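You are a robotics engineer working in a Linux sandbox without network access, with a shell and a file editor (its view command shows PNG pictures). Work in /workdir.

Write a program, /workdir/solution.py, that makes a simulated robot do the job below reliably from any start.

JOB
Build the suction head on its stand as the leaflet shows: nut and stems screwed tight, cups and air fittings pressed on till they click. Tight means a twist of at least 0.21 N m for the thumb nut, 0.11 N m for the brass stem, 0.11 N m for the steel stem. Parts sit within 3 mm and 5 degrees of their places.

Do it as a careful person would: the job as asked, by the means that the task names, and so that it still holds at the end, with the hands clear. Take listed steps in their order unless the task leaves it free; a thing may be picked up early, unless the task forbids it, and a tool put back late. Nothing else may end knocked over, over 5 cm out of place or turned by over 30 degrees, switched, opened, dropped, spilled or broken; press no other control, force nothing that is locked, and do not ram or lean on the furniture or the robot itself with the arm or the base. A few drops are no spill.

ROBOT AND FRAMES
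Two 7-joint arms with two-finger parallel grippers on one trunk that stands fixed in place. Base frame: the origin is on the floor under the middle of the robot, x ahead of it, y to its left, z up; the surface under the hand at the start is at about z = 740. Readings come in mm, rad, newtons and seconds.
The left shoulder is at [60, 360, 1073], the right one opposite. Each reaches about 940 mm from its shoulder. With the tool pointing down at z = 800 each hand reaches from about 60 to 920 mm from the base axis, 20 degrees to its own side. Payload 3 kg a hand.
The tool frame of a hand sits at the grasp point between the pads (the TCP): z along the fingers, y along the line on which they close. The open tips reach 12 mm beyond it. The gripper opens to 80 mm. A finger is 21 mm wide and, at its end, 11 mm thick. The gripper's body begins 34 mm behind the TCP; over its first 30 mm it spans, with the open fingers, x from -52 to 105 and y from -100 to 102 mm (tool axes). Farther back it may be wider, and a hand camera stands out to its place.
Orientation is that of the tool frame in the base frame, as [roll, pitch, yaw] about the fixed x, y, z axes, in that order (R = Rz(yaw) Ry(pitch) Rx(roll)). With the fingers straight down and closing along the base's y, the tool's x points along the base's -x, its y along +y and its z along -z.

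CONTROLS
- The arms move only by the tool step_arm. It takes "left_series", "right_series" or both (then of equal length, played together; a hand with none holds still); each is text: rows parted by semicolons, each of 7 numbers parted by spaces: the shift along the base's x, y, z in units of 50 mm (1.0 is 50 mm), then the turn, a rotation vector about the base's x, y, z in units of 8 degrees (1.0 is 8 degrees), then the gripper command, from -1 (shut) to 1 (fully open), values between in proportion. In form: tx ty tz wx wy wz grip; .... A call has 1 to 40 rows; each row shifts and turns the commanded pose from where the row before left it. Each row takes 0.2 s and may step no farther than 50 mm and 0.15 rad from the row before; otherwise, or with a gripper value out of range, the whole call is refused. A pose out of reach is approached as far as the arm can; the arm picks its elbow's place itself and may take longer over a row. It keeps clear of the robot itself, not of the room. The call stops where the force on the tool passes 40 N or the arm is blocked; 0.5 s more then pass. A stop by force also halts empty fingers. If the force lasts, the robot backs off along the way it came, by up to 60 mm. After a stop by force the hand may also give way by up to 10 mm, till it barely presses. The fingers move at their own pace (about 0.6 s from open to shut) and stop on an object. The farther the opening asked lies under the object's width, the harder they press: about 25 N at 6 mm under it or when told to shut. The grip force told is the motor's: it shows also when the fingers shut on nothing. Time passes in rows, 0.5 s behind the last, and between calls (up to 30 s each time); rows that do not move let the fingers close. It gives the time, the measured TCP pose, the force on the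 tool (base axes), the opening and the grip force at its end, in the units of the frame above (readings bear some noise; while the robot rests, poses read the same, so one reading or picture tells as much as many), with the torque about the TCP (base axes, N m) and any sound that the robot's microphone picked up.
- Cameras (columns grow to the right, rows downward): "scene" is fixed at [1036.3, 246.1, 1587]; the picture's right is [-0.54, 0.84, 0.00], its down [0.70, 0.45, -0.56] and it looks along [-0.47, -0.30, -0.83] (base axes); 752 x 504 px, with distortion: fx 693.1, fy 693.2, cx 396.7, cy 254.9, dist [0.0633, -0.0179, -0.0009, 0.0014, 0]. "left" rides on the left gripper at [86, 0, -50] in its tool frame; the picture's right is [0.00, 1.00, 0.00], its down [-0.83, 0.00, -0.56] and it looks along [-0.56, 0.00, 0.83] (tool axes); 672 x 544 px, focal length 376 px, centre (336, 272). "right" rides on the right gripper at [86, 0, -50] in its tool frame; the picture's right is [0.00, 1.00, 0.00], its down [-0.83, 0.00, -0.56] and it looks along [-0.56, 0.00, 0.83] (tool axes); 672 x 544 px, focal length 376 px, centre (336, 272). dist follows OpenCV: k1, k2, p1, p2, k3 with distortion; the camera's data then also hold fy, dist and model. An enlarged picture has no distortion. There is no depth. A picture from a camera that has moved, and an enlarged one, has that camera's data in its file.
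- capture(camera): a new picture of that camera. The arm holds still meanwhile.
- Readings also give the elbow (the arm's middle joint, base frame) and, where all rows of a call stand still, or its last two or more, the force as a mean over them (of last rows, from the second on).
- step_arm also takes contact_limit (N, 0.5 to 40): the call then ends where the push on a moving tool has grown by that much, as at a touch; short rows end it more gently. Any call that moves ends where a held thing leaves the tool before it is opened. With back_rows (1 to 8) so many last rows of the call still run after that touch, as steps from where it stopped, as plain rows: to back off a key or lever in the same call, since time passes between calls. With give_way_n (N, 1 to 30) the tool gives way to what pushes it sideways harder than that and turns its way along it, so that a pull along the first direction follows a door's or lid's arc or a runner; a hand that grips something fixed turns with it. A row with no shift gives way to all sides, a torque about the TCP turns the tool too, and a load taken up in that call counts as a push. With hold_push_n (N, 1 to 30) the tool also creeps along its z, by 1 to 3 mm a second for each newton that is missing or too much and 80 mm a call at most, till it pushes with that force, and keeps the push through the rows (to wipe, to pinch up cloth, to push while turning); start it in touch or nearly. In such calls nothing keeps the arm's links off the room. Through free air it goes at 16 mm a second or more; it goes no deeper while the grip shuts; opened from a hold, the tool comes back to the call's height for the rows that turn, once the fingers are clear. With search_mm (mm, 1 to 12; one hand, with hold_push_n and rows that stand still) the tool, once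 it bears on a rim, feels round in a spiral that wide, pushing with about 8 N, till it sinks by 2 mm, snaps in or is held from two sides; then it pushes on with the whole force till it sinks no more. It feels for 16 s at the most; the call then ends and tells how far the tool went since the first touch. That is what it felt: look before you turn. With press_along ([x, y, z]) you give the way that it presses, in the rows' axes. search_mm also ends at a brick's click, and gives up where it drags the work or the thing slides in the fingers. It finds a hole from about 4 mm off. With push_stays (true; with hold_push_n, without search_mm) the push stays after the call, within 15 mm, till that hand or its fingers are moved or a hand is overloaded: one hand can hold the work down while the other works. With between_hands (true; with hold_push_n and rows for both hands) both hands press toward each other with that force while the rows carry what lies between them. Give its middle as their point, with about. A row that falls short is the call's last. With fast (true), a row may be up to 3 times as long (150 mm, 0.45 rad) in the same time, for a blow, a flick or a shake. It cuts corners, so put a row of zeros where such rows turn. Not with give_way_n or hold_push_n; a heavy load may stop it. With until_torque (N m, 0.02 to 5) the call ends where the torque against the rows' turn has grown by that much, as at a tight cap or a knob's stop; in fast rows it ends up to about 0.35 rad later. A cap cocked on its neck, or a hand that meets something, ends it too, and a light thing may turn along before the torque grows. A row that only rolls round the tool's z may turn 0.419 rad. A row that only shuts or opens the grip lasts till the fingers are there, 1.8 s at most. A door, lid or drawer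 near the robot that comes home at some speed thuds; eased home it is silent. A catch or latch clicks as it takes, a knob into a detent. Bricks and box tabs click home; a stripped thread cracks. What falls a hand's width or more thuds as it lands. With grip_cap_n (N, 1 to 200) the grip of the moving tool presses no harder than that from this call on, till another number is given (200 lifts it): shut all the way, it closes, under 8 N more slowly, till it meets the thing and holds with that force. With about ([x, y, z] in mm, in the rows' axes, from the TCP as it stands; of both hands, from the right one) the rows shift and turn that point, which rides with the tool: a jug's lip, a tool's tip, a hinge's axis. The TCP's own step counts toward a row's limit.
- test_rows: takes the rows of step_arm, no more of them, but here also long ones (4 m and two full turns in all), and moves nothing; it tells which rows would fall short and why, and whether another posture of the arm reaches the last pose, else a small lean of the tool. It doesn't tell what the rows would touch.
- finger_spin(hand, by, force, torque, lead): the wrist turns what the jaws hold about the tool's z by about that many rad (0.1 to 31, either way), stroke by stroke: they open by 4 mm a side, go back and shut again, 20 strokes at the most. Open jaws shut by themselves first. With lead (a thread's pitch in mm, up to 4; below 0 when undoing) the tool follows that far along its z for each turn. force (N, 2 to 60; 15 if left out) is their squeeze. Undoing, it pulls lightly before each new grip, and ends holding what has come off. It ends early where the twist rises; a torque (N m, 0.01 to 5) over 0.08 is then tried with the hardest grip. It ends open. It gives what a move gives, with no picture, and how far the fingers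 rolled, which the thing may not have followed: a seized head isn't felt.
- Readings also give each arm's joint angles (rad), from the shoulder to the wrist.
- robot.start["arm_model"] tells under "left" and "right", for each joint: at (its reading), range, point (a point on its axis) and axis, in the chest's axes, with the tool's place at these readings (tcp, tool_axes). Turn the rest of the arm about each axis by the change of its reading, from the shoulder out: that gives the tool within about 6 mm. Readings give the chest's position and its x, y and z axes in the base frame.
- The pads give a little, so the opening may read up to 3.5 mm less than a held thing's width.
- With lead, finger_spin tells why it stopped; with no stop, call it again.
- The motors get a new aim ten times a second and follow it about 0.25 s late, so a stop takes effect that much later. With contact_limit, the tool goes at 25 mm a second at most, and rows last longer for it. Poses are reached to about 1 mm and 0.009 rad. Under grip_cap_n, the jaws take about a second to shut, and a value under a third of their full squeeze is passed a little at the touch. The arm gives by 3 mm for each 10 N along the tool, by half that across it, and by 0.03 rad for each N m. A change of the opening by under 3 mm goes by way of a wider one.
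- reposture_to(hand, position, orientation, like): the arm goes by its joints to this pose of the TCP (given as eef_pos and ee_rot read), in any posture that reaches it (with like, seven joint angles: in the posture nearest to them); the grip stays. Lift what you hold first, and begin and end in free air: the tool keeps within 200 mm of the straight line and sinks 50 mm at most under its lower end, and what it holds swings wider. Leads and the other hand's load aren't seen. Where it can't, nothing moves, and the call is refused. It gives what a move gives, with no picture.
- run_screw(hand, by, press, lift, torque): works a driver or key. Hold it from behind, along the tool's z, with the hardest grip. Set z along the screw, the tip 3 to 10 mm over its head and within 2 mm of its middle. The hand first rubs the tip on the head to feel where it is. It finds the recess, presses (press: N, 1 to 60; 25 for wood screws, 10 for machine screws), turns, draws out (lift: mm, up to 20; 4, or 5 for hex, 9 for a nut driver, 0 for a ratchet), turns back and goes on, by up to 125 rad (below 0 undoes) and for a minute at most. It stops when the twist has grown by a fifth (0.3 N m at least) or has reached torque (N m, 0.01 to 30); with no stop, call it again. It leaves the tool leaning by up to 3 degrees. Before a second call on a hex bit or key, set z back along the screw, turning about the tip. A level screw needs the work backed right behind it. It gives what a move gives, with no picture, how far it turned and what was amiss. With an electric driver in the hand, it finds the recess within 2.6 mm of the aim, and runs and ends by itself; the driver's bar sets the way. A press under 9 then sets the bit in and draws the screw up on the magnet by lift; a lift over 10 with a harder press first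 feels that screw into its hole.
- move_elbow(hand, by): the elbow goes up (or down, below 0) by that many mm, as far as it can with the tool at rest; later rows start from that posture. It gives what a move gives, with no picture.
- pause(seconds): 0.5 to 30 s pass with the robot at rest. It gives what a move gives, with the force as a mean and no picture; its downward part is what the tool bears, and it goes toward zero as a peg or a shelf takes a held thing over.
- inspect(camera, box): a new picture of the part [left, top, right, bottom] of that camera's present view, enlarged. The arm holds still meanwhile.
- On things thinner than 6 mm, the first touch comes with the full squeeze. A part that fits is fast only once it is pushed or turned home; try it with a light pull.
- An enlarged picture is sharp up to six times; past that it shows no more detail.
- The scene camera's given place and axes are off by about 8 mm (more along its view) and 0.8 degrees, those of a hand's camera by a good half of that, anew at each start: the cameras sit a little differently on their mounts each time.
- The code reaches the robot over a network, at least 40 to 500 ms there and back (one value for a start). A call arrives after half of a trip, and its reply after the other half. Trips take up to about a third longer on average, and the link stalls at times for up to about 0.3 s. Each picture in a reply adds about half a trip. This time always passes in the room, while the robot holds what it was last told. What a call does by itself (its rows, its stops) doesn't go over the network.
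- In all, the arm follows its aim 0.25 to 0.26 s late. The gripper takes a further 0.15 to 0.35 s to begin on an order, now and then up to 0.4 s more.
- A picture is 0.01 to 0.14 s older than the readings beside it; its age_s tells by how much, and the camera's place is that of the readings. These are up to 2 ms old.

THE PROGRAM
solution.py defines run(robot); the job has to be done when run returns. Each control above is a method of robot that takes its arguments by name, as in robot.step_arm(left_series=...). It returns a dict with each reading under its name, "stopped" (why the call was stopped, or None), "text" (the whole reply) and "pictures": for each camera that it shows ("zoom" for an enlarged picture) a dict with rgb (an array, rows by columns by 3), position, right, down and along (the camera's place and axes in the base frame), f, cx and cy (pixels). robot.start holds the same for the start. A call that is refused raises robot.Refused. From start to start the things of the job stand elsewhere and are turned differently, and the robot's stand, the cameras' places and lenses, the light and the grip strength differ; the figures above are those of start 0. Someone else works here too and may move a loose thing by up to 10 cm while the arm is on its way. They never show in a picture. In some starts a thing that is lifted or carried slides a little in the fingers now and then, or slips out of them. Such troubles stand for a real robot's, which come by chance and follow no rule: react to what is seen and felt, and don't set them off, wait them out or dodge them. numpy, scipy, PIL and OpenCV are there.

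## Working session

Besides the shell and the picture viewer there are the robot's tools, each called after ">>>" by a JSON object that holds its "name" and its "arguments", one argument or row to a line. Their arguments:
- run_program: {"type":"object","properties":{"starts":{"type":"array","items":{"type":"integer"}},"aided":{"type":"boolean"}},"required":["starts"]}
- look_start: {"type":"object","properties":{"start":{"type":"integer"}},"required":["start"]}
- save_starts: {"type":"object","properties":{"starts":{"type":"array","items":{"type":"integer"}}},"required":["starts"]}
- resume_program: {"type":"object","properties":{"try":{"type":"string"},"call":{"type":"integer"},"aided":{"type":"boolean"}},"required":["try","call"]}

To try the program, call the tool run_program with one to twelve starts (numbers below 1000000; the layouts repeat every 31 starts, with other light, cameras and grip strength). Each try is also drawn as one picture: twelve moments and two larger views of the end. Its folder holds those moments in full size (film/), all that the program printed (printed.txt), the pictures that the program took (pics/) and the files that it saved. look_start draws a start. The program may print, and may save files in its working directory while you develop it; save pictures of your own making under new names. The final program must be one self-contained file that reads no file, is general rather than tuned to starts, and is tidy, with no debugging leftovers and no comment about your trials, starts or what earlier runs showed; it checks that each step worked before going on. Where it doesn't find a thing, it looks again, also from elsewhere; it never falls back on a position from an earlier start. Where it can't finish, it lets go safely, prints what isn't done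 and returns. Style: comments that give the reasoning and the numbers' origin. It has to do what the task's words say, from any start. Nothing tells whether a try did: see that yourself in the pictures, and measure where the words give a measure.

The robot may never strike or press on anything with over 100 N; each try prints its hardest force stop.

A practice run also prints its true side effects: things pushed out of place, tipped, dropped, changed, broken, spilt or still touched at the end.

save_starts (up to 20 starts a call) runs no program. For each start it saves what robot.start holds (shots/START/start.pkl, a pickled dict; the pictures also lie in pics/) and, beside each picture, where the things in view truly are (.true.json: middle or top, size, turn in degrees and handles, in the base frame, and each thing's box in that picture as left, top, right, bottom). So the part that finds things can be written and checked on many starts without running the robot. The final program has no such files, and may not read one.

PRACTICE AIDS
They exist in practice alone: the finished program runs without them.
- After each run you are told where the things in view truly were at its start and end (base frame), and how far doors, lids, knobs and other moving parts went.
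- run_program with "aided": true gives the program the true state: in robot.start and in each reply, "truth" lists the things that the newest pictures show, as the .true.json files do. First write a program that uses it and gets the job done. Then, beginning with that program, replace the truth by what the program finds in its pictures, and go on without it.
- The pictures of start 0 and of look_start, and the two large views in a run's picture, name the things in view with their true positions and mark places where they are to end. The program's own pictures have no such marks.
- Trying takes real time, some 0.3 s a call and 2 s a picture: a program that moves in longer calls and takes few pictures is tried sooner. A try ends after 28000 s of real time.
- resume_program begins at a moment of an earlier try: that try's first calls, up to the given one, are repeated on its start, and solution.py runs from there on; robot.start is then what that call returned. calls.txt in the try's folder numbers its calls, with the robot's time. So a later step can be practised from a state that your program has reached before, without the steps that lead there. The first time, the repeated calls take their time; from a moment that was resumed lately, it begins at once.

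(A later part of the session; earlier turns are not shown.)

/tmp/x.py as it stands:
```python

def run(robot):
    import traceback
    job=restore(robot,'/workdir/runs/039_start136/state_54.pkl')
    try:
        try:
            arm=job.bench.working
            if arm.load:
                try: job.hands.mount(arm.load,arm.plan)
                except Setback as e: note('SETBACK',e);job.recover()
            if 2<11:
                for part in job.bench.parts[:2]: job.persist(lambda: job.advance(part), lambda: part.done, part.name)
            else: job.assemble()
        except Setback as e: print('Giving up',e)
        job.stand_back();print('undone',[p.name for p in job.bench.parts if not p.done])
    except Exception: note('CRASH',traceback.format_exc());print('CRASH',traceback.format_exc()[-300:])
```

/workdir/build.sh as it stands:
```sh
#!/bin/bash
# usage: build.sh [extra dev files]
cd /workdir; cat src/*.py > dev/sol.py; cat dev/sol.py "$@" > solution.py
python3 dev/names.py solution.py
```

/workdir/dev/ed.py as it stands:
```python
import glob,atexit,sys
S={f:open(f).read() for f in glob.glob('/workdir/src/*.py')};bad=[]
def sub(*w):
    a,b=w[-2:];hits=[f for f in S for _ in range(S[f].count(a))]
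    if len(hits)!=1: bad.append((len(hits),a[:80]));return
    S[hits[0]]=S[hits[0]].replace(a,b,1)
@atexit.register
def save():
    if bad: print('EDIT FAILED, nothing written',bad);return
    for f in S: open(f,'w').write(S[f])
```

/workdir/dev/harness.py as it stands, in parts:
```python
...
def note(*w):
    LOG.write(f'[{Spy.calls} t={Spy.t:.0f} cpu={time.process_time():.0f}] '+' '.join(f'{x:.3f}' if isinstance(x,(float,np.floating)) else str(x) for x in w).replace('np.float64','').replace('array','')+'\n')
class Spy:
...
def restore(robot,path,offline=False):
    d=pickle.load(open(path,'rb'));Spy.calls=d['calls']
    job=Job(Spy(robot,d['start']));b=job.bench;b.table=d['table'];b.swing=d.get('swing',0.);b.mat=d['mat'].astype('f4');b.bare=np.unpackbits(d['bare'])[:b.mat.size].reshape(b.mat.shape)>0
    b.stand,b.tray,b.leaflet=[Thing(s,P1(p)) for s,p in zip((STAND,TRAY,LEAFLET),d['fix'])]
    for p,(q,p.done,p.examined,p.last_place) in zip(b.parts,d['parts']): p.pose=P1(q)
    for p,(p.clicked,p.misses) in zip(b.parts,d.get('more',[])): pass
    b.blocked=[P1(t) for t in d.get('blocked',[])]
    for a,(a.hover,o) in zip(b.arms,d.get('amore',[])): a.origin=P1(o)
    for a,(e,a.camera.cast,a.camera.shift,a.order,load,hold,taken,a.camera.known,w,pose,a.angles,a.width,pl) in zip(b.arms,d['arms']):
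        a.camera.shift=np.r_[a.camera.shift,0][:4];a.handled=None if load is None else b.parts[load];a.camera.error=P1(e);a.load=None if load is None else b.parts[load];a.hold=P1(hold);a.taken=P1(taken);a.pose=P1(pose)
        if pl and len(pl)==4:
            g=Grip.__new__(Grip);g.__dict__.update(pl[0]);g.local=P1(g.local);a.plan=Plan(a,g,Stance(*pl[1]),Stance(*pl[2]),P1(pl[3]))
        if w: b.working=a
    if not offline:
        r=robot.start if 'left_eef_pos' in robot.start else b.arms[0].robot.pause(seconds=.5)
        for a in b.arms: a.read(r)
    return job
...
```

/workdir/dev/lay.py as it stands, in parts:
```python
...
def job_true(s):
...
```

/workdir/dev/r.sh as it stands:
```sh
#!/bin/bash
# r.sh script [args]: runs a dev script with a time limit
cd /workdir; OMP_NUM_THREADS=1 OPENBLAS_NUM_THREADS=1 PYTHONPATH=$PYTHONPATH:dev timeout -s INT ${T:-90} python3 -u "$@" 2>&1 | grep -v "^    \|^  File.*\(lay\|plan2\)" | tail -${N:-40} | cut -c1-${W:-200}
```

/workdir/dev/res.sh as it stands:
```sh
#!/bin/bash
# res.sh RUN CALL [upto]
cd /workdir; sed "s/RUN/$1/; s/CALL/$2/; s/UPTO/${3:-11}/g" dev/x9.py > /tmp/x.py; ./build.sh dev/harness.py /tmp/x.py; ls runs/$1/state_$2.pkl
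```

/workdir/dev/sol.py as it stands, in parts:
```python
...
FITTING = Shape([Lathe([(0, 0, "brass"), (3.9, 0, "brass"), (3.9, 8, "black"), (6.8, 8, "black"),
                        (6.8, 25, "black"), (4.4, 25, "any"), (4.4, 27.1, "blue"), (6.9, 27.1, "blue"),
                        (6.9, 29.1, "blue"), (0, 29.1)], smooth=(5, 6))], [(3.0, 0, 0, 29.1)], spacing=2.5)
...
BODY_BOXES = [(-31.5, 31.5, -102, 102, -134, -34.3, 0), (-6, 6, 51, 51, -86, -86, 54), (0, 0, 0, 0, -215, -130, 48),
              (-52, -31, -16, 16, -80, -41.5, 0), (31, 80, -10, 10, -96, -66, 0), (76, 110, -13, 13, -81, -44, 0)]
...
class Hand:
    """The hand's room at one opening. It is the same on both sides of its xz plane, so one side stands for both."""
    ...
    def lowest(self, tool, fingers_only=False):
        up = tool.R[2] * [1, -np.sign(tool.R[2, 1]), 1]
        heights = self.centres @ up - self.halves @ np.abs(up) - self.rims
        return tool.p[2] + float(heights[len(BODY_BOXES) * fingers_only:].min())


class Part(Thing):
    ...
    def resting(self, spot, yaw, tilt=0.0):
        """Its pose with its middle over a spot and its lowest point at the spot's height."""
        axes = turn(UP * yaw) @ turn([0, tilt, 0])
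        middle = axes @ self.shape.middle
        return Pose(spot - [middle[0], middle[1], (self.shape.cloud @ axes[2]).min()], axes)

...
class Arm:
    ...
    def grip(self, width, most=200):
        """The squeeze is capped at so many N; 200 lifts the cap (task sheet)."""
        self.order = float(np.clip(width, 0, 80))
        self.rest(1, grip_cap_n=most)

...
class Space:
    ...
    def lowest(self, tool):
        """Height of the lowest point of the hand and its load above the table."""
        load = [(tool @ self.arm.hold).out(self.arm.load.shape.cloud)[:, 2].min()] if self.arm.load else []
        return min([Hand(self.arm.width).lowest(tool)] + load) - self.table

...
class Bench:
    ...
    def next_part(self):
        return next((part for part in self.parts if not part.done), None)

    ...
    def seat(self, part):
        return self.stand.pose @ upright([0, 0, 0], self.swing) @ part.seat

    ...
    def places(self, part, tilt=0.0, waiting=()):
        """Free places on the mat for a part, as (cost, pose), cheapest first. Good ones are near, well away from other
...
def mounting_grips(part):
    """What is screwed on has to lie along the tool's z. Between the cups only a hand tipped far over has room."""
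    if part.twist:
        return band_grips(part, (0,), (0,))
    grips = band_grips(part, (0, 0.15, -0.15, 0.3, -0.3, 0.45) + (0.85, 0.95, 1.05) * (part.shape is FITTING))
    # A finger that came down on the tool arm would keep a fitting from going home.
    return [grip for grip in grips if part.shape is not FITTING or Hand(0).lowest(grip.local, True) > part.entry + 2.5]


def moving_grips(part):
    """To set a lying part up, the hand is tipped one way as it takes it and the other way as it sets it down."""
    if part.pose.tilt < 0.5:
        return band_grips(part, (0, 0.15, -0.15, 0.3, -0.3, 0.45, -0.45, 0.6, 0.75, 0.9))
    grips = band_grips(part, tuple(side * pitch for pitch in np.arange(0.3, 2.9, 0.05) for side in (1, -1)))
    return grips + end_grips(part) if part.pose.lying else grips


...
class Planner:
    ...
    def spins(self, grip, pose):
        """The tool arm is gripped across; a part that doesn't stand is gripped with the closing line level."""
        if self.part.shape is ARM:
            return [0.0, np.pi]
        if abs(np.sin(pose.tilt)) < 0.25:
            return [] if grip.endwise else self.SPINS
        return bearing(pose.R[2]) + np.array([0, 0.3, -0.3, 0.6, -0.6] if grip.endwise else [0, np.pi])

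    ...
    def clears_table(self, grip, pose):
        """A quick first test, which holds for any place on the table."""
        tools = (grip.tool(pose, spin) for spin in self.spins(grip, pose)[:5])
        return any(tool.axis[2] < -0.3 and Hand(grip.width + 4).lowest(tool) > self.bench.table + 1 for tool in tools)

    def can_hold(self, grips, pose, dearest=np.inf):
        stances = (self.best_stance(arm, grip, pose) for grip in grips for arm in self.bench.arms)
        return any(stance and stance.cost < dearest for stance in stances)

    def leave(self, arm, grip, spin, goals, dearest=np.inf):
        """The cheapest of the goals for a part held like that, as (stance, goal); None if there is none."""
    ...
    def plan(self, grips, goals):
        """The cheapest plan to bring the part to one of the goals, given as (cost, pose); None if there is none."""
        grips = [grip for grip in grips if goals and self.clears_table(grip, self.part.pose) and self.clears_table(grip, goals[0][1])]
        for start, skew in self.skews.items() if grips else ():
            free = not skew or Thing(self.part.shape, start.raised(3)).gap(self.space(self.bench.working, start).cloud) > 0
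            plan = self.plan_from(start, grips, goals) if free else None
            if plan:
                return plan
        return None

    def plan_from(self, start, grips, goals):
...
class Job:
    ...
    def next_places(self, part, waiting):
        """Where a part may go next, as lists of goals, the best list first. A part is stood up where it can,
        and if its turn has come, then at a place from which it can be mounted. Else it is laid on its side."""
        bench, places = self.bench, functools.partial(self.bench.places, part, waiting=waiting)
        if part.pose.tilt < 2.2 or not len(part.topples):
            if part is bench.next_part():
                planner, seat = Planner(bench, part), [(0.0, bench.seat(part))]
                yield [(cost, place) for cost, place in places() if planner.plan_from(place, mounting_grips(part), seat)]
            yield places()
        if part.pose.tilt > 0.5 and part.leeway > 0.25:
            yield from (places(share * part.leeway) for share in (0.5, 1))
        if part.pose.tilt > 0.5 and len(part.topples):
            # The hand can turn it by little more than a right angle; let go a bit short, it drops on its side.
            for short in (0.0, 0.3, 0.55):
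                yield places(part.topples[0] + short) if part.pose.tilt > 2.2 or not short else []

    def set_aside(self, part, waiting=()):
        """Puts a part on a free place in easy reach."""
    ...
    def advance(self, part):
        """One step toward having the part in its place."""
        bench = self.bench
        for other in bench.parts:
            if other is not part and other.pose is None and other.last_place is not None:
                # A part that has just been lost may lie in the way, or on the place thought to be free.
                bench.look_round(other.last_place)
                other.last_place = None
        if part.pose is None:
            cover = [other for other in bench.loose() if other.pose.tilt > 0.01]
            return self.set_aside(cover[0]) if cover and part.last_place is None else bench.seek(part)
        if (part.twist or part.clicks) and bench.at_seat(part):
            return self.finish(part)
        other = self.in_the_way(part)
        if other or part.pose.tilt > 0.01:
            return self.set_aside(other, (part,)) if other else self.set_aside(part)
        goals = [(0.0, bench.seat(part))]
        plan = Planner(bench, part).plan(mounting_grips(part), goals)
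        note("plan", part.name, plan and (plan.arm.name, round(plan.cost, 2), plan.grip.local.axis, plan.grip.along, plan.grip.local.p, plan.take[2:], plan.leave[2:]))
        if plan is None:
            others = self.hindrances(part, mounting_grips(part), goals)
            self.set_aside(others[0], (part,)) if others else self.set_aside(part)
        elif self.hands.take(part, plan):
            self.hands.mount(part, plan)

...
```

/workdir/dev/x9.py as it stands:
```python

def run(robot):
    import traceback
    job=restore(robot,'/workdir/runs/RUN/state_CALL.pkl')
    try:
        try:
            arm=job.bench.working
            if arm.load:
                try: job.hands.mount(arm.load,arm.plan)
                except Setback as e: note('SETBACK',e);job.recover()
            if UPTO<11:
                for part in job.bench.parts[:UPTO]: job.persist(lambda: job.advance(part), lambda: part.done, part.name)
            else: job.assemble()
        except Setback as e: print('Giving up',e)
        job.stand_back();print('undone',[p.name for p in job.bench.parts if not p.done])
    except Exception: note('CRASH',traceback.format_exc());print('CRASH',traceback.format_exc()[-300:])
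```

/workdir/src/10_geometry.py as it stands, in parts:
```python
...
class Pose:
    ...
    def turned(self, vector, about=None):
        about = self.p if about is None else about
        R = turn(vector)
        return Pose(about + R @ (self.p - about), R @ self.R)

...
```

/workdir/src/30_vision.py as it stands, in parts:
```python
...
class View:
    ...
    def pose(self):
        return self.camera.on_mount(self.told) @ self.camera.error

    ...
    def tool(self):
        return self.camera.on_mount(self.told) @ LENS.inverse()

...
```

```bash
cd /workdir; cat > dev/f13.py <<'E'
from lay import *
sol.BODY_BOXES[1]=(-float(sys.argv[1]),float(sys.argv[1]))+sol.BODY_BOXES[1][2:]
j,off=job_true(18);b=j.bench;p=b.parts[9]
print(p.pose.p,p.pose.axis,p.pose.tilt)
for q in b.parts[:9]: q.pose=b.seat(q);q.done=True
p.examined=True
def put(part,plan): part.pose=plan.turned(plan.goal)
j.hands.take=lambda *a:True;j.hands.put_down=put
sol.note=lambda *w:print(*[str(x).replace('np.float64','').replace('array','') for x in w])
for i in range(3):
    if p.pose.tilt>0.01: j.set_aside(p)
E
(T=280 dev/r.sh dev/f13.py 0 >/tmp/a.txt & T=280 dev/r.sh dev/f13.py 6 >/tmp/b.txt; wait); cat /tmp/a.txt; echo; cat /tmp/b.txt; grep -h "fitting" runs/*_start{49,80}/log.txt | grep "aside\|SETB" | cut -c1-170 | tail -12
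```

```text
[476.49  -1.46 746.9 ] [ 0.03 -1.    0.  ] 1.5707963267948966
aside inner air fitting 8 None
aside inner air fitting 8 None
aside inner air fitting 24 ('right', (7.38), ([-0.93,  0.  , -0.36]), ([11. ,  0. , 18.8]), ([370.29,  30.29, 746.9 ]), 1.57, 0.0, (27.6, ([ 0.,  0., 50.])))
aside inner air fitting 8 None
aside inner air fitting 8 None
aside inner air fitting 24 ('left', (4.06), ([ 0.72,  0.  , -0.7 ]), ([-11. ,   0. ,  19.8]), ([370.29,  62.29, 746.9 ]), 1.57, 0.0, (27.6, ([ 0.,  0., 50.])))
aside inner air fitting 8 None
aside inner air fitting 8 None
aside inner air fitting 24 ('left', (3.98), ([ 0.68,  0.  , -0.73]), ([-11. ,   0. ,  20.1]), ([370.29,  94.29, 746.9 ]), 1.57, 0.0, (27.6, ([ 0.,  0., 50.])))

[476.49  -1.46 746.9 ] [ 0.03 -1.    0.  ] 1.5707963267948966
aside inner air fitting 8 None
aside inner air fitting 8 None
aside inner air fitting 24 ('right', (7.38), ([-0.93,  0.  , -0.36]), ([11. ,  0. , 18.8]), ([370.29,  30.29, 746.9 ]), 1.57, 0.0, (27.6, ([ 0.,  0., 50.])))
aside inner air fitting 8 None
aside inner air fitting 8 None
aside inner air fitting 24 ('left', (4.06), ([ 0.72,  0.  , -0.7 ]), ([-11. ,   0. ,  19.8]), ([370.29,  62.29, 746.9 ]), 1.57, 0.0, (27.6, ([ 0.,  0., 50.])))
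aside inner air fitting 8 None
aside inner air fitting 8 None
aside inner air fitting 24 ('left', (3.98), ([ 0.68,  0.  , -0.73]), ([-11. ,   0. ,  20.1]), ([370.29,  94.29, 746.9 ]), 1.57, 0.0, (27.6, ([ 0.,  0., 50.])))
[340 t=1110 cpu=243] aside outer air fitting 8 None
[340 t=1110 cpu=247] aside outer air fitting 24 ('right', (3.96), ([-1.,  0.,  0.]), ([ 7.  ,  0.  , 14.55]), ([626.29, -86.29, 746.54]), 1.57, 0.0, ((43.1), ([ 0.,  0., 
[365 t=1188 cpu=276] aside outer air fitting 8 None
[365 t=1188 cpu=276] aside outer air fitting 8 None
[365 t=1188 cpu=278] aside outer air fitting 24 ('right', (3.96), ([-1.,  0.,  0.]), ([ 7.  ,  0.  , 14.55]), ([658.29, -86.29, 746.54]), 1.57, 0.0, ((43.1), ([ 0.,  0., 
[368 t=1220 cpu=278] SETBACK the outer air fitting isn't where it should be
[380 t=1246 cpu=304] aside outer air fitting 8 ('right', (5.02), ([-0.87,  0.  , -0.5 ]), ([ 9.5,  0. , 25.5]), ([ 712.  , -124.  ,  739.64]), 0.0, 0.3, (45.6, ([ 0.,  0.
[411 t=1357 cpu=327] SETBACK the outer air fitting doesn't click
[435 t=1426 cpu=349] SETBACK the outer air fitting doesn't click
[458 t=1496 cpu=375] SETBACK the outer air fitting doesn't click
[481 t=1566 cpu=400] SETBACK the outer air fitting doesn't click
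[504 t=1636 cpu=426] SETBACK the outer air fitting doesn't click
```

```bash
cd /workdir; cat > dev/f13.py <<'E'
from lay import *
j,off=job_true(18);b=j.bench;p=b.parts[9]
for q in b.parts[:9]: q.pose=b.seat(q);q.done=True
p.examined=True
G=moving_grips(p);print(len(G))
for spot in ([370,62,740],[720,-100,740],[780,60,740]):
  for yaw in np.arange(4)*np.pi/2:
    p.pose=p.resting(np.array(spot,float),yaw,np.pi/2);P=Planner(b,p);goals=b.places(p);t=time.time()
    g1=[g for g in G if P.clears_table(g,p.pose)];g2=[g for g in g1 if P.clears_table(g,goals[0][1])]
    pl=P.plan(G,goals)
    print(spot,round(yaw,1),len(g1),len(g2),pl and (pl.arm.name,round(pl.cost,1),pl.grip.local.axis,pl.grip.local.p,pl.skew),round(time.time()-t))
for g in g2[:12]: print(g.local.axis,g.local.p,g.cost,[round(Hand(g.width+4).lowest(g.tool(p.pose,s))-740,1) for s in P.spins(g,p.pose)],round(Hand(g.width+4).lowest(g.tool(goals[0][1],0))-740,1))
E
T=400 dev/r.sh dev/f13.py
```

```text
2303
[370, 62, 740] 0.0 297 1 None 1
[370, 62, 740] 1.6 297 1 None 1
[370, 62, 740] 3.1 297 1 ('right', np.float64(7.1), array([-0.87,  0.  , -0.5 ]), array([11. ,  0. , 25.9]), 0.5) 2
[370, 62, 740] 4.7 297 1 None 1
[720, -100, 740] 0.0 297 1 ('right', np.float64(8.4), array([-0.87,  0.  , -0.5 ]), array([11. ,  0. , 25.9]), -0.5) 1
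[720, -100, 740] 1.6 297 1 None 1
[720, -100, 740] 3.1 297 1 ('right', np.float64(7.6), array([-0.87,  0.  , -0.5 ]), array([11. ,  0. , 25.9]), 0.0) 1
[720, -100, 740] 4.7 297 1 ('right', np.float64(8.3), array([-0.87,  0.  , -0.5 ]), array([11. ,  0. , 25.9]), 0.0) 1
[780, 60, 740] 0.0 297 1 None 1
[780, 60, 740] 1.6 297 1 ('left', np.float64(7.0), array([-0.87,  0.  , -0.5 ]), array([11. ,  0. , 25.9]), 0.0) 1
[780, 60, 740] 3.1 297 1 None 1
[780, 60, 740] 4.7 297 1 ('right', np.float64(7.8), array([-0.87,  0.  , -0.5 ]), array([11. ,  0. , 25.9]), 0.0) 1
[-0.87  0.   -0.5 ] [11.   0.  25.9] 5.445 [np.float64(1.3), np.float64(-238.6)] 1.4
```

```bash
cd /workdir/dev; cat > e.py <<'E'
from ed import *
sub("(0.85, 0.95, 1.05) * (part.shape is FITTING)","(0.85, 0.95, 1.05, 1.15, 1.25) * (part.shape is FITTING)")
sub('''        grips = [grip for grip in grips if goals and self.clears_table(grip, self.part.pose) and self.clears_table(grip, goals[0][1])]
        for start, skew''','''        grips = self.clearing(grips, self.part.pose, goals)
        for start, skew''')
sub('''    def can_hold(self''','''    def clearing(self, grips, start, goals):
        return [grip for grip in grips if goals and self.clears_table(grip, start) and self.clears_table(grip, goals[0][1])]

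    def leading_on(self, places, grips, goals):
        """Those of the places from which the part can be brought on to one of the goals."""
        grips = self.clearing(grips, places[0][1], goals) if places else []
        return [(cost, place) for cost, place in places if grips and self.plan_from(place, grips, goals)]

    def can_hold(self''')
sub('''        if part.pose.tilt < 2.2 or not len(part.topples):
            if part is bench.next_part():
                planner, seat = Planner(bench, part), [(0.0, bench.seat(part))]
                yield [(cost, place) for cost, place in places() if planner.plan_from(place, mounting_grips(part), seat)]
            yield places()
''','''        planner, seat, due = Planner(bench, part), [(0.0, bench.seat(part))], part is bench.next_part()
        if part.pose.tilt < 2.2 or not len(part.topples):
            if due:
                yield planner.leading_on(places(), mounting_grips(part), seat)
            yield places()
''')
sub('''            # The hand can turn it by little more''','''            onward = (mounting_grips(part), seat) if due and part.shape is FITTING else (moving_grips(part), places())
            yield planner.leading_on(places(part.topples[0]), *onward)
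            # The hand can turn it by little more''')
sub('''        if other or part.pose.tilt > 0.01:
            return''','''        # A lying part is stood up first, but for a fitting: so near the mat, the tipped hand has hardly room for that.
        if other or part.pose.tilt > 0.01 and not (part.shape is FITTING and part.pose.lying and part.examined):
            return''')
E
python3 e.py; cd ..; ./build.sh dev/harness.py; cat > dev/f13.py <<'E'
from lay import *
j,off=job_true(int(sys.argv[1]));b=j.bench;k=int(sys.argv[2]);p=b.parts[k]
for q in b.parts[:k]: q.pose=b.seat(q);q.done=True
p.examined=True;b.arms[1].camera.known=True
G=mounting_grips(p);print(len(G))
for spot in ([370,62,740],[720,-100,740],[780,60,740]):
  for yaw in np.arange(4)*np.pi/2:
    p.pose=p.resting(np.array(spot,float),yaw,np.pi/2);P=Planner(b,p);goals=[(0,b.seat(p))];t=time.time()
    g2=P.clearing(G,p.pose,goals)
    pl=P.plan(G,goals)
    print(spot,round(yaw,1),len(g2),pl and (pl.arm.name,round(pl.cost,1),pl.grip.local.axis,pl.grip.local.p,pl.skew,pl.leave[2:]),round(time.time()-t))
for g in g2[:12]: print(g.local.axis,g.local.p,g.cost,[round(Hand(g.width+4).lowest(g.tool(p.pose,s))-740,1) for s in P.spins(g,p.pose)],round(Hand(g.width+4).lowest(g.tool(goals[0][1],0))-740,1))
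E
(T=280 dev/r.sh dev/f13.py 18 9 >/tmp/a.txt & T=280 N=26 dev/r.sh dev/f13.py 18 10 >/tmp/b.txt; wait); cat /tmp/a.txt; echo; head -13 /tmp/b.txt
```

```text
241
[370, 62, 740] 0.0 7 None 1
[370, 62, 740] 1.6 7 ('left', np.float64(7.1), array([-0.91,  0.  , -0.41]), array([ 9.5,  0. , 26.1]), 0.3, (20.6, array([18.12, 67.61, 12.  ]))) 1
[370, 62, 740] 3.1 7 ('left', np.float64(7.6), array([-0.95,  0.  , -0.32]), array([ 9.5,  0. , 27.4]), 0.0, (20.6, array([18.12, 67.61, 12.  ]))) 1
[370, 62, 740] 4.7 7 ('right', np.float64(7.6), array([-0.91,  0.  , -0.41]), array([ 9.5,  0. , 26.1]), -0.5, (20.6, array([ 18.12, -67.61,  12.  ]))) 1
[720, -100, 740] 0.0 7 ('right', np.float64(8.1), array([-0.95,  0.  , -0.32]), array([ 9.5,  0. , 27.4]), 0.0, (20.6, array([ 18.12, -67.61,  12.  ]))) 1
[720, -100, 740] 1.6 7 ('left', np.float64(7.6), array([-0.95,  0.  , -0.32]), array([ 9.5,  0. , 27.4]), 0.0, (20.6, array([18.12, 67.61, 12.  ]))) 1
[720, -100, 740] 3.1 7 ('right', np.float64(7.7), array([-0.91,  0.  , -0.41]), array([ 9.5,  0. , 26.1]), 0.0, (20.6, array([ 18.12, -67.61,  12.  ]))) 1
[720, -100, 740] 4.7 7 ('right', np.float64(7.9), array([-0.95,  0.  , -0.32]), array([ 9.5,  0. , 27.4]), 0.0, (20.6, array([ 18.12, -67.61,  12.  ]))) 1
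[780, 60, 740] 0.0 7 None 1
[780, 60, 740] 1.6 7 ('left', np.float64(7.1), array([-0.91,  0.  , -0.41]), array([ 9.5,  0. , 26.1]), 0.0, (20.6, array([18.12, 67.61, 12.  ]))) 1
[780, 60, 740] 3.1 7 None 1
[780, 60, 740] 4.7 7 ('right', np.float64(8.5), array([-0.87,  0.  , -0.5 ]), array([11. ,  0. , 25.9]), 0.0, (20.6, array([ 18.12, -67.61,  12.  ]))) 1
[-0.91  0.   -0.41] [ 9.5  0.  26.1] 4.515 [np.float64(1.2), np.float64(-246.8)] 59.6
[-0.95  0.   -0.32] [ 9.5  0.  27.4] 4.765 [np.float64(1.7), np.float64(-254.6)] 55.1
[-0.87  0.   -0.5 ] [11.   0.  25.9] 5.445 [np.float64(1.3), np.float64(-238.6)] 65.4
[-0.91  0.   -0.41] [ 9.5  0.  29.1] 5.515 [np.float64(1.2), np.float64(-246.8)] 62.6
[-0.91  0.   -0.41] [11.   0.  25.7] 5.695 [np.float64(2.7), np.float64(-248.3)] 59.2
[-0.95  0.   -0.32] [ 9.5  0.  30.4] 5.765 [np.float64(1.7), np.float64(-254.6)] 58.1
[-0.95  0.   -0.32] [11.   0.  25.9] 5.945 [np.float64(3.2), np.float64(-256.1)] 53.6

241
[370, 62, 740] 0.0 7 None 1
[370, 62, 740] 1.6 7 ('left', np.float64(8.0), array([-0.95,  0.  , -0.32]), array([ 9.5,  0. , 27.4]), 0.3, (20.6, array([ -0., -70.,  12.]))) 1
[370, 62, 740] 3.1 7 ('left', np.float64(8.2), array([-0.95,  0.  , -0.32]), array([ 9.5,  0. , 27.4]), 0.0, (20.6, array([ -0., -70.,  12.]))) 1
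[370, 62, 740] 4.7 7 ('right', np.float64(9.0), array([-0.95,  0.  , -0.32]), array([ 9.5,  0. , 27.4]), -0.5, (20.6, array([ -0., -70.,  12.]))) 1
[720, -100, 740] 0.0 7 ('right', np.float64(9.2), array([-0.95,  0.  , -0.32]), array([ 9.5,  0. , 27.4]), 0.0, (20.6, array([ -0., -70.,  12.]))) 1
[720, -100, 740] 1.6 7 ('left', np.float64(8.2), array([-0.95,  0.  , -0.32]), array([ 9.5,  0. , 27.4]), 0.0, (20.6, array([ -0., -70.,  12.]))) 1
[720, -100, 740] 3.1 7 ('left', np.float64(8.5), array([-0.95,  0.  , -0.32]), array([ 9.5,  0. , 27.4]), 0.0, (20.6, array([ -0., -70.,  12.]))) 1
[720, -100, 740] 4.7 7 ('right', np.float64(9.1), array([-0.95,  0.  , -0.32]), array([ 9.5,  0. , 27.4]), 0.0, (20.6, array([ -0., -70.,  12.]))) 1
[780, 60, 740] 0.0 7 None 1
[780, 60, 740] 1.6 7 ('left', np.float64(8.0), array([-0.95,  0.  , -0.32]), array([ 9.5,  0. , 27.4]), 0.0, (20.6, array([ -0., -70.,  12.]))) 1
[780, 60, 740] 3.1 7 None 1
[780, 60, 740] 4.7 7 ('right', np.float64(9.6), array([-0.87,  0.  , -0.5 ]), array([11. ,  0. , 25.9]), 0.0, (20.6, array([ -0., -70.,  12.]))) 1
```

```bash
cd /workdir; sed -i "s/for p,(p.clicked,p.misses) in zip(b.parts,d.get('more',\[\])): pass/for p,(p.clicked,m) in zip(b.parts,d.get('more',[])): p.misses=[x if isinstance(x,tuple) else (x,0.) for x in m]/" dev/harness.py; grep -n "p.misses" dev/harness.py | cut -c1-160; ls runs | grep "start\(18\|49\|80\)$"; grep "CHECKP.*fitting\|aside.*fitting\|examined.*fitting" runs/037_start80/log.txt | cut -c1-150
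```

```text
26:      more=[(p.clicked,p.misses) for p in b.parts],blocked=[P2(t) for t in b.blocked],amore=[(a.hover,P2(a.origin)) for a in b.arms],
36:    for p,(p.clicked,m) in zip(b.parts,d.get('more',[])): p.misses=[x if isinstance(x,tuple) else (x,0.) for x in m]
036_start49
037_start80
[267 t=890 cpu=116] CHECKPOINT step mount the inner air fitting
[274 t=911 cpu=127] CHECKPOINT holding inner air fitting
[283 t=930 cpu=130] CHECKPOINT step mount the outer air fitting
[289 t=944 cpu=131] examined outer air fitting [-0.29 -0.85  1.39] 1.531 1.574 0.825 0.558
[289 t=944 cpu=131] CHECKPOINT step mount the outer air fitting
[289 t=944 cpu=161] aside outer air fitting 8 None
[289 t=944 cpu=163] aside outer air fitting 8 None
[289 t=944 cpu=166] aside outer air fitting 24 ('right', (9.26), ([1.  , 0.  , 0.03]), ([-8. ,  0. ,  9.2]), ([541.71, -86.29, 746.54]), 1.57, 0.0, (2
[303 t=1009 cpu=167] CHECKPOINT step mount the outer air fitting
[309 t=1020 cpu=170] CHECKPOINT step mount the outer air fitting
[315 t=1032 cpu=171] examined outer air fitting [-0.22 -0.5  -1.23] 1.574 1.531 0.746 0.525
[315 t=1032 cpu=171] CHECKPOINT step mount the outer air fitting
[315 t=1032 cpu=203] aside outer air fitting 8 None
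[315 t=1032 cpu=204] aside outer air fitting 8 None
[315 t=1032 cpu=208] aside outer air fitting 24 ('right', (4.46), ([-1.,  0.,  0.]), ([ 9.  ,  0.  , 14.55]), ([594.29, -86.29, 746.54]), 1.57, 0.0, (
[328 t=1088 cpu=208] CHECKPOINT step mount the outer air fitting
[334 t=1100 cpu=210] CHECKPOINT step mount the outer air fitting
[340 t=1110 cpu=211] examined outer air fitting [-0.44 -1.82  1.72] 1.449 1.553 0.752 0.545
[340 t=1110 cpu=211] CHECKPOINT step mount the outer air fitting
[340 t=1110 cpu=242] aside outer air fitting 8 None
[340 t=1110 cpu=243] aside outer air fitting 8 None
[340 t=1110 cpu=247] aside outer air fitting 24 ('right', (3.96), ([-1.,  0.,  0.]), ([ 7.  ,  0.  , 14.55]), ([626.29, -86.29, 746.54]), 1.57, 0.0, (
[353 t=1166 cpu=247] CHECKPOINT step mount the outer air fitting
[359 t=1177 cpu=249] CHECKPOINT step mount the outer air fitting
[365 t=1188 cpu=250] examined outer air fitting [-0.22 -2.28  1.25] 1.484 1.567 0.771 0.543
[365 t=1188 cpu=250] CHECKPOINT step mount the outer air fitting
[365 t=1188 cpu=276] aside outer air fitting 8 None
[365 t=1188 cpu=276] aside outer air fitting 8 None
[365 t=1188 cpu=278] aside outer air fitting 24 ('right', (3.96), ([-1.,  0.,  0.]), ([ 7.  ,  0.  , 14.55]), ([658.29, -86.29, 746.54]), 1.57, 0.0, (
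[368 t=1220 cpu=278] CHECKPOINT step mount the outer air fitting
[374 t=1231 cpu=285] CHECKPOINT step mount the outer air fitting
[380 t=1246 cpu=285] examined outer air fitting [1.67 0.72 4.36] 1.498 1.563 0.750 0.556
[380 t=1246 cpu=285] CHECKPOINT step mount the outer air fitting
[380 t=1246 cpu=304] aside outer air fitting 8 ('right', (5.02), ([-0.87,  0.  , -0.5 ]), ([ 9.5,  0. , 25.5]), ([ 712.  , -124.  ,  739.64]), 0.0, 0.
[394 t=1301 cpu=306] CHECKPOINT step mount the outer air fitting
[401 t=1332 cpu=325] CHECKPOINT holding outer air fitting
[419 t=1375 cpu=328] CHECKPOINT step mount the outer air fitting
[425 t=1406 cpu=349] CHECKPOINT holding outer air fitting
[442 t=1442 cpu=350] CHECKPOINT step mount the outer air fitting
[448 t=1476 cpu=374] CHECKPOINT holding outer air fitting
[465 t=1512 cpu=375] CHECKPOINT step mount the outer air fitting
[471 t=1546 cpu=399] CHECKPOINT holding outer air fitting
[488 t=1582 cpu=401] CHECKPOINT step mount the outer air fitting
[494 t=1616 cpu=425] CHECKPOINT holding outer air fitting
[511 t=1653 cpu=427] CHECKPOINT step mount the outer air fitting
[517 t=1682 cpu=445] CHECKPOINT holding outer air fitting
```

```bash
cd /workdir; dev/res.sh 037_start80 283
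```

```text
runs/037_start80/state_283.pkl
```

>>> {"name": "resume_program", "arguments": {
  "try": "037_start80",
  "call": 283
}}

```text
start 80: the program ran to its end; ended at 1663 s after 452 calls; force stops 0; side effects: none; picture: runs/041_start80/film.png
truly, at the start (base frame, mm): tool flange middle [827.0, 102.0, 772.0], turned 116.0 degrees; spacer middle [793.0, -63.0, 747.0], turned -9.0 degrees; tool arm middle [678.0, -170.0, 745.0], turned 162.0 degrees; thick washer middle [630.0, -30.0, 744.0], turned -107.0 degrees; brass stem middle [327.0, 21.0, 770.0], turned 73.0 degrees; suction cup middle [723.0, -119.0, 753.0], turned 63.0 degrees; steel stem middle [316.0, -122.0, 770.0], turned -30.0 degrees; suction cup middle [352.0, -189.0, 753.0], turned -35.0 degrees; air fitting middle [477.0, -16.0, 747.0], turned -178.0 degrees; air fitting middle [538.0, -61.0, 754.0], turned -156.0 degrees; thumb nut middle [692.0, 133.0, 749.0], turned -61.0 degrees; leaflet middle [537.0, -363.0, 873.0], turned 174.0 degrees; seal carton middle [875.0, -375.0, 755.0], turned -178.0 degrees
truly, at the end (base frame, mm): tool flange middle [635.0, 50.0, 802.0], turned 180.0 degrees; spacer middle [635.0, 50.0, 795.0], turned 0.0 degrees; tool arm middle [678.0, -170.0, 745.0], turned 162.0 degrees; thick washer middle [630.0, -30.0, 744.0], turned -107.0 degrees; brass stem middle [550.0, 51.0, 780.0], turned 137.0 degrees; suction cup middle [723.0, -119.0, 753.0], turned 63.0 degrees; steel stem middle [461.0, 53.0, 780.0], turned 106.0 degrees; suction cup middle [352.0, -189.0, 753.0], turned -35.0 degrees; air fitting middle [647.0, -97.0, 747.0], turned 145.0 degrees; air fitting middle [511.0, 60.0, 757.0], turned 59.0 degrees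; thumb nut middle [527.0, 81.0, 759.0], turned 21.0 degrees; leaflet middle [537.0, -363.0, 873.0], turned 174.0 degrees
Giving up the outer air fitting doesn't click
undone ['outer air fitting']
```

```bash
cd /workdir; ./build.sh dev/harness.py; (T=280 dev/r.sh dev/lay.py 18 6 >/tmp/a.txt & T=280 N=26 dev/r.sh dev/lay.py 12 0 >/tmp/b.txt; wait); cat /tmp/a.txt /tmp/b.txt
```

```text
18 [635.  50.] 4 inner air fitting✗x2, inner air fitting(r7), [inner air fitting 7.22] 68.2s 
6 [635.  50.] 1 [tool arm 4.99], thumb nut(l4), brass stem(l1), steel stem✗x2, steel stem(l7), steel stem(r6 skew) 77.1s 
12 [661.  95.] 3 black cup(r2), orange cup(r2), steel stem(r1), brass stem✗x2, brass stem(l5), brass stem(l4) 62.9s 
0 [635.  50.] 10 orange cup✗x3, orange cup(l7), steel stem(l2), black cup(l1), orange cup(l6) 82.4s 
```

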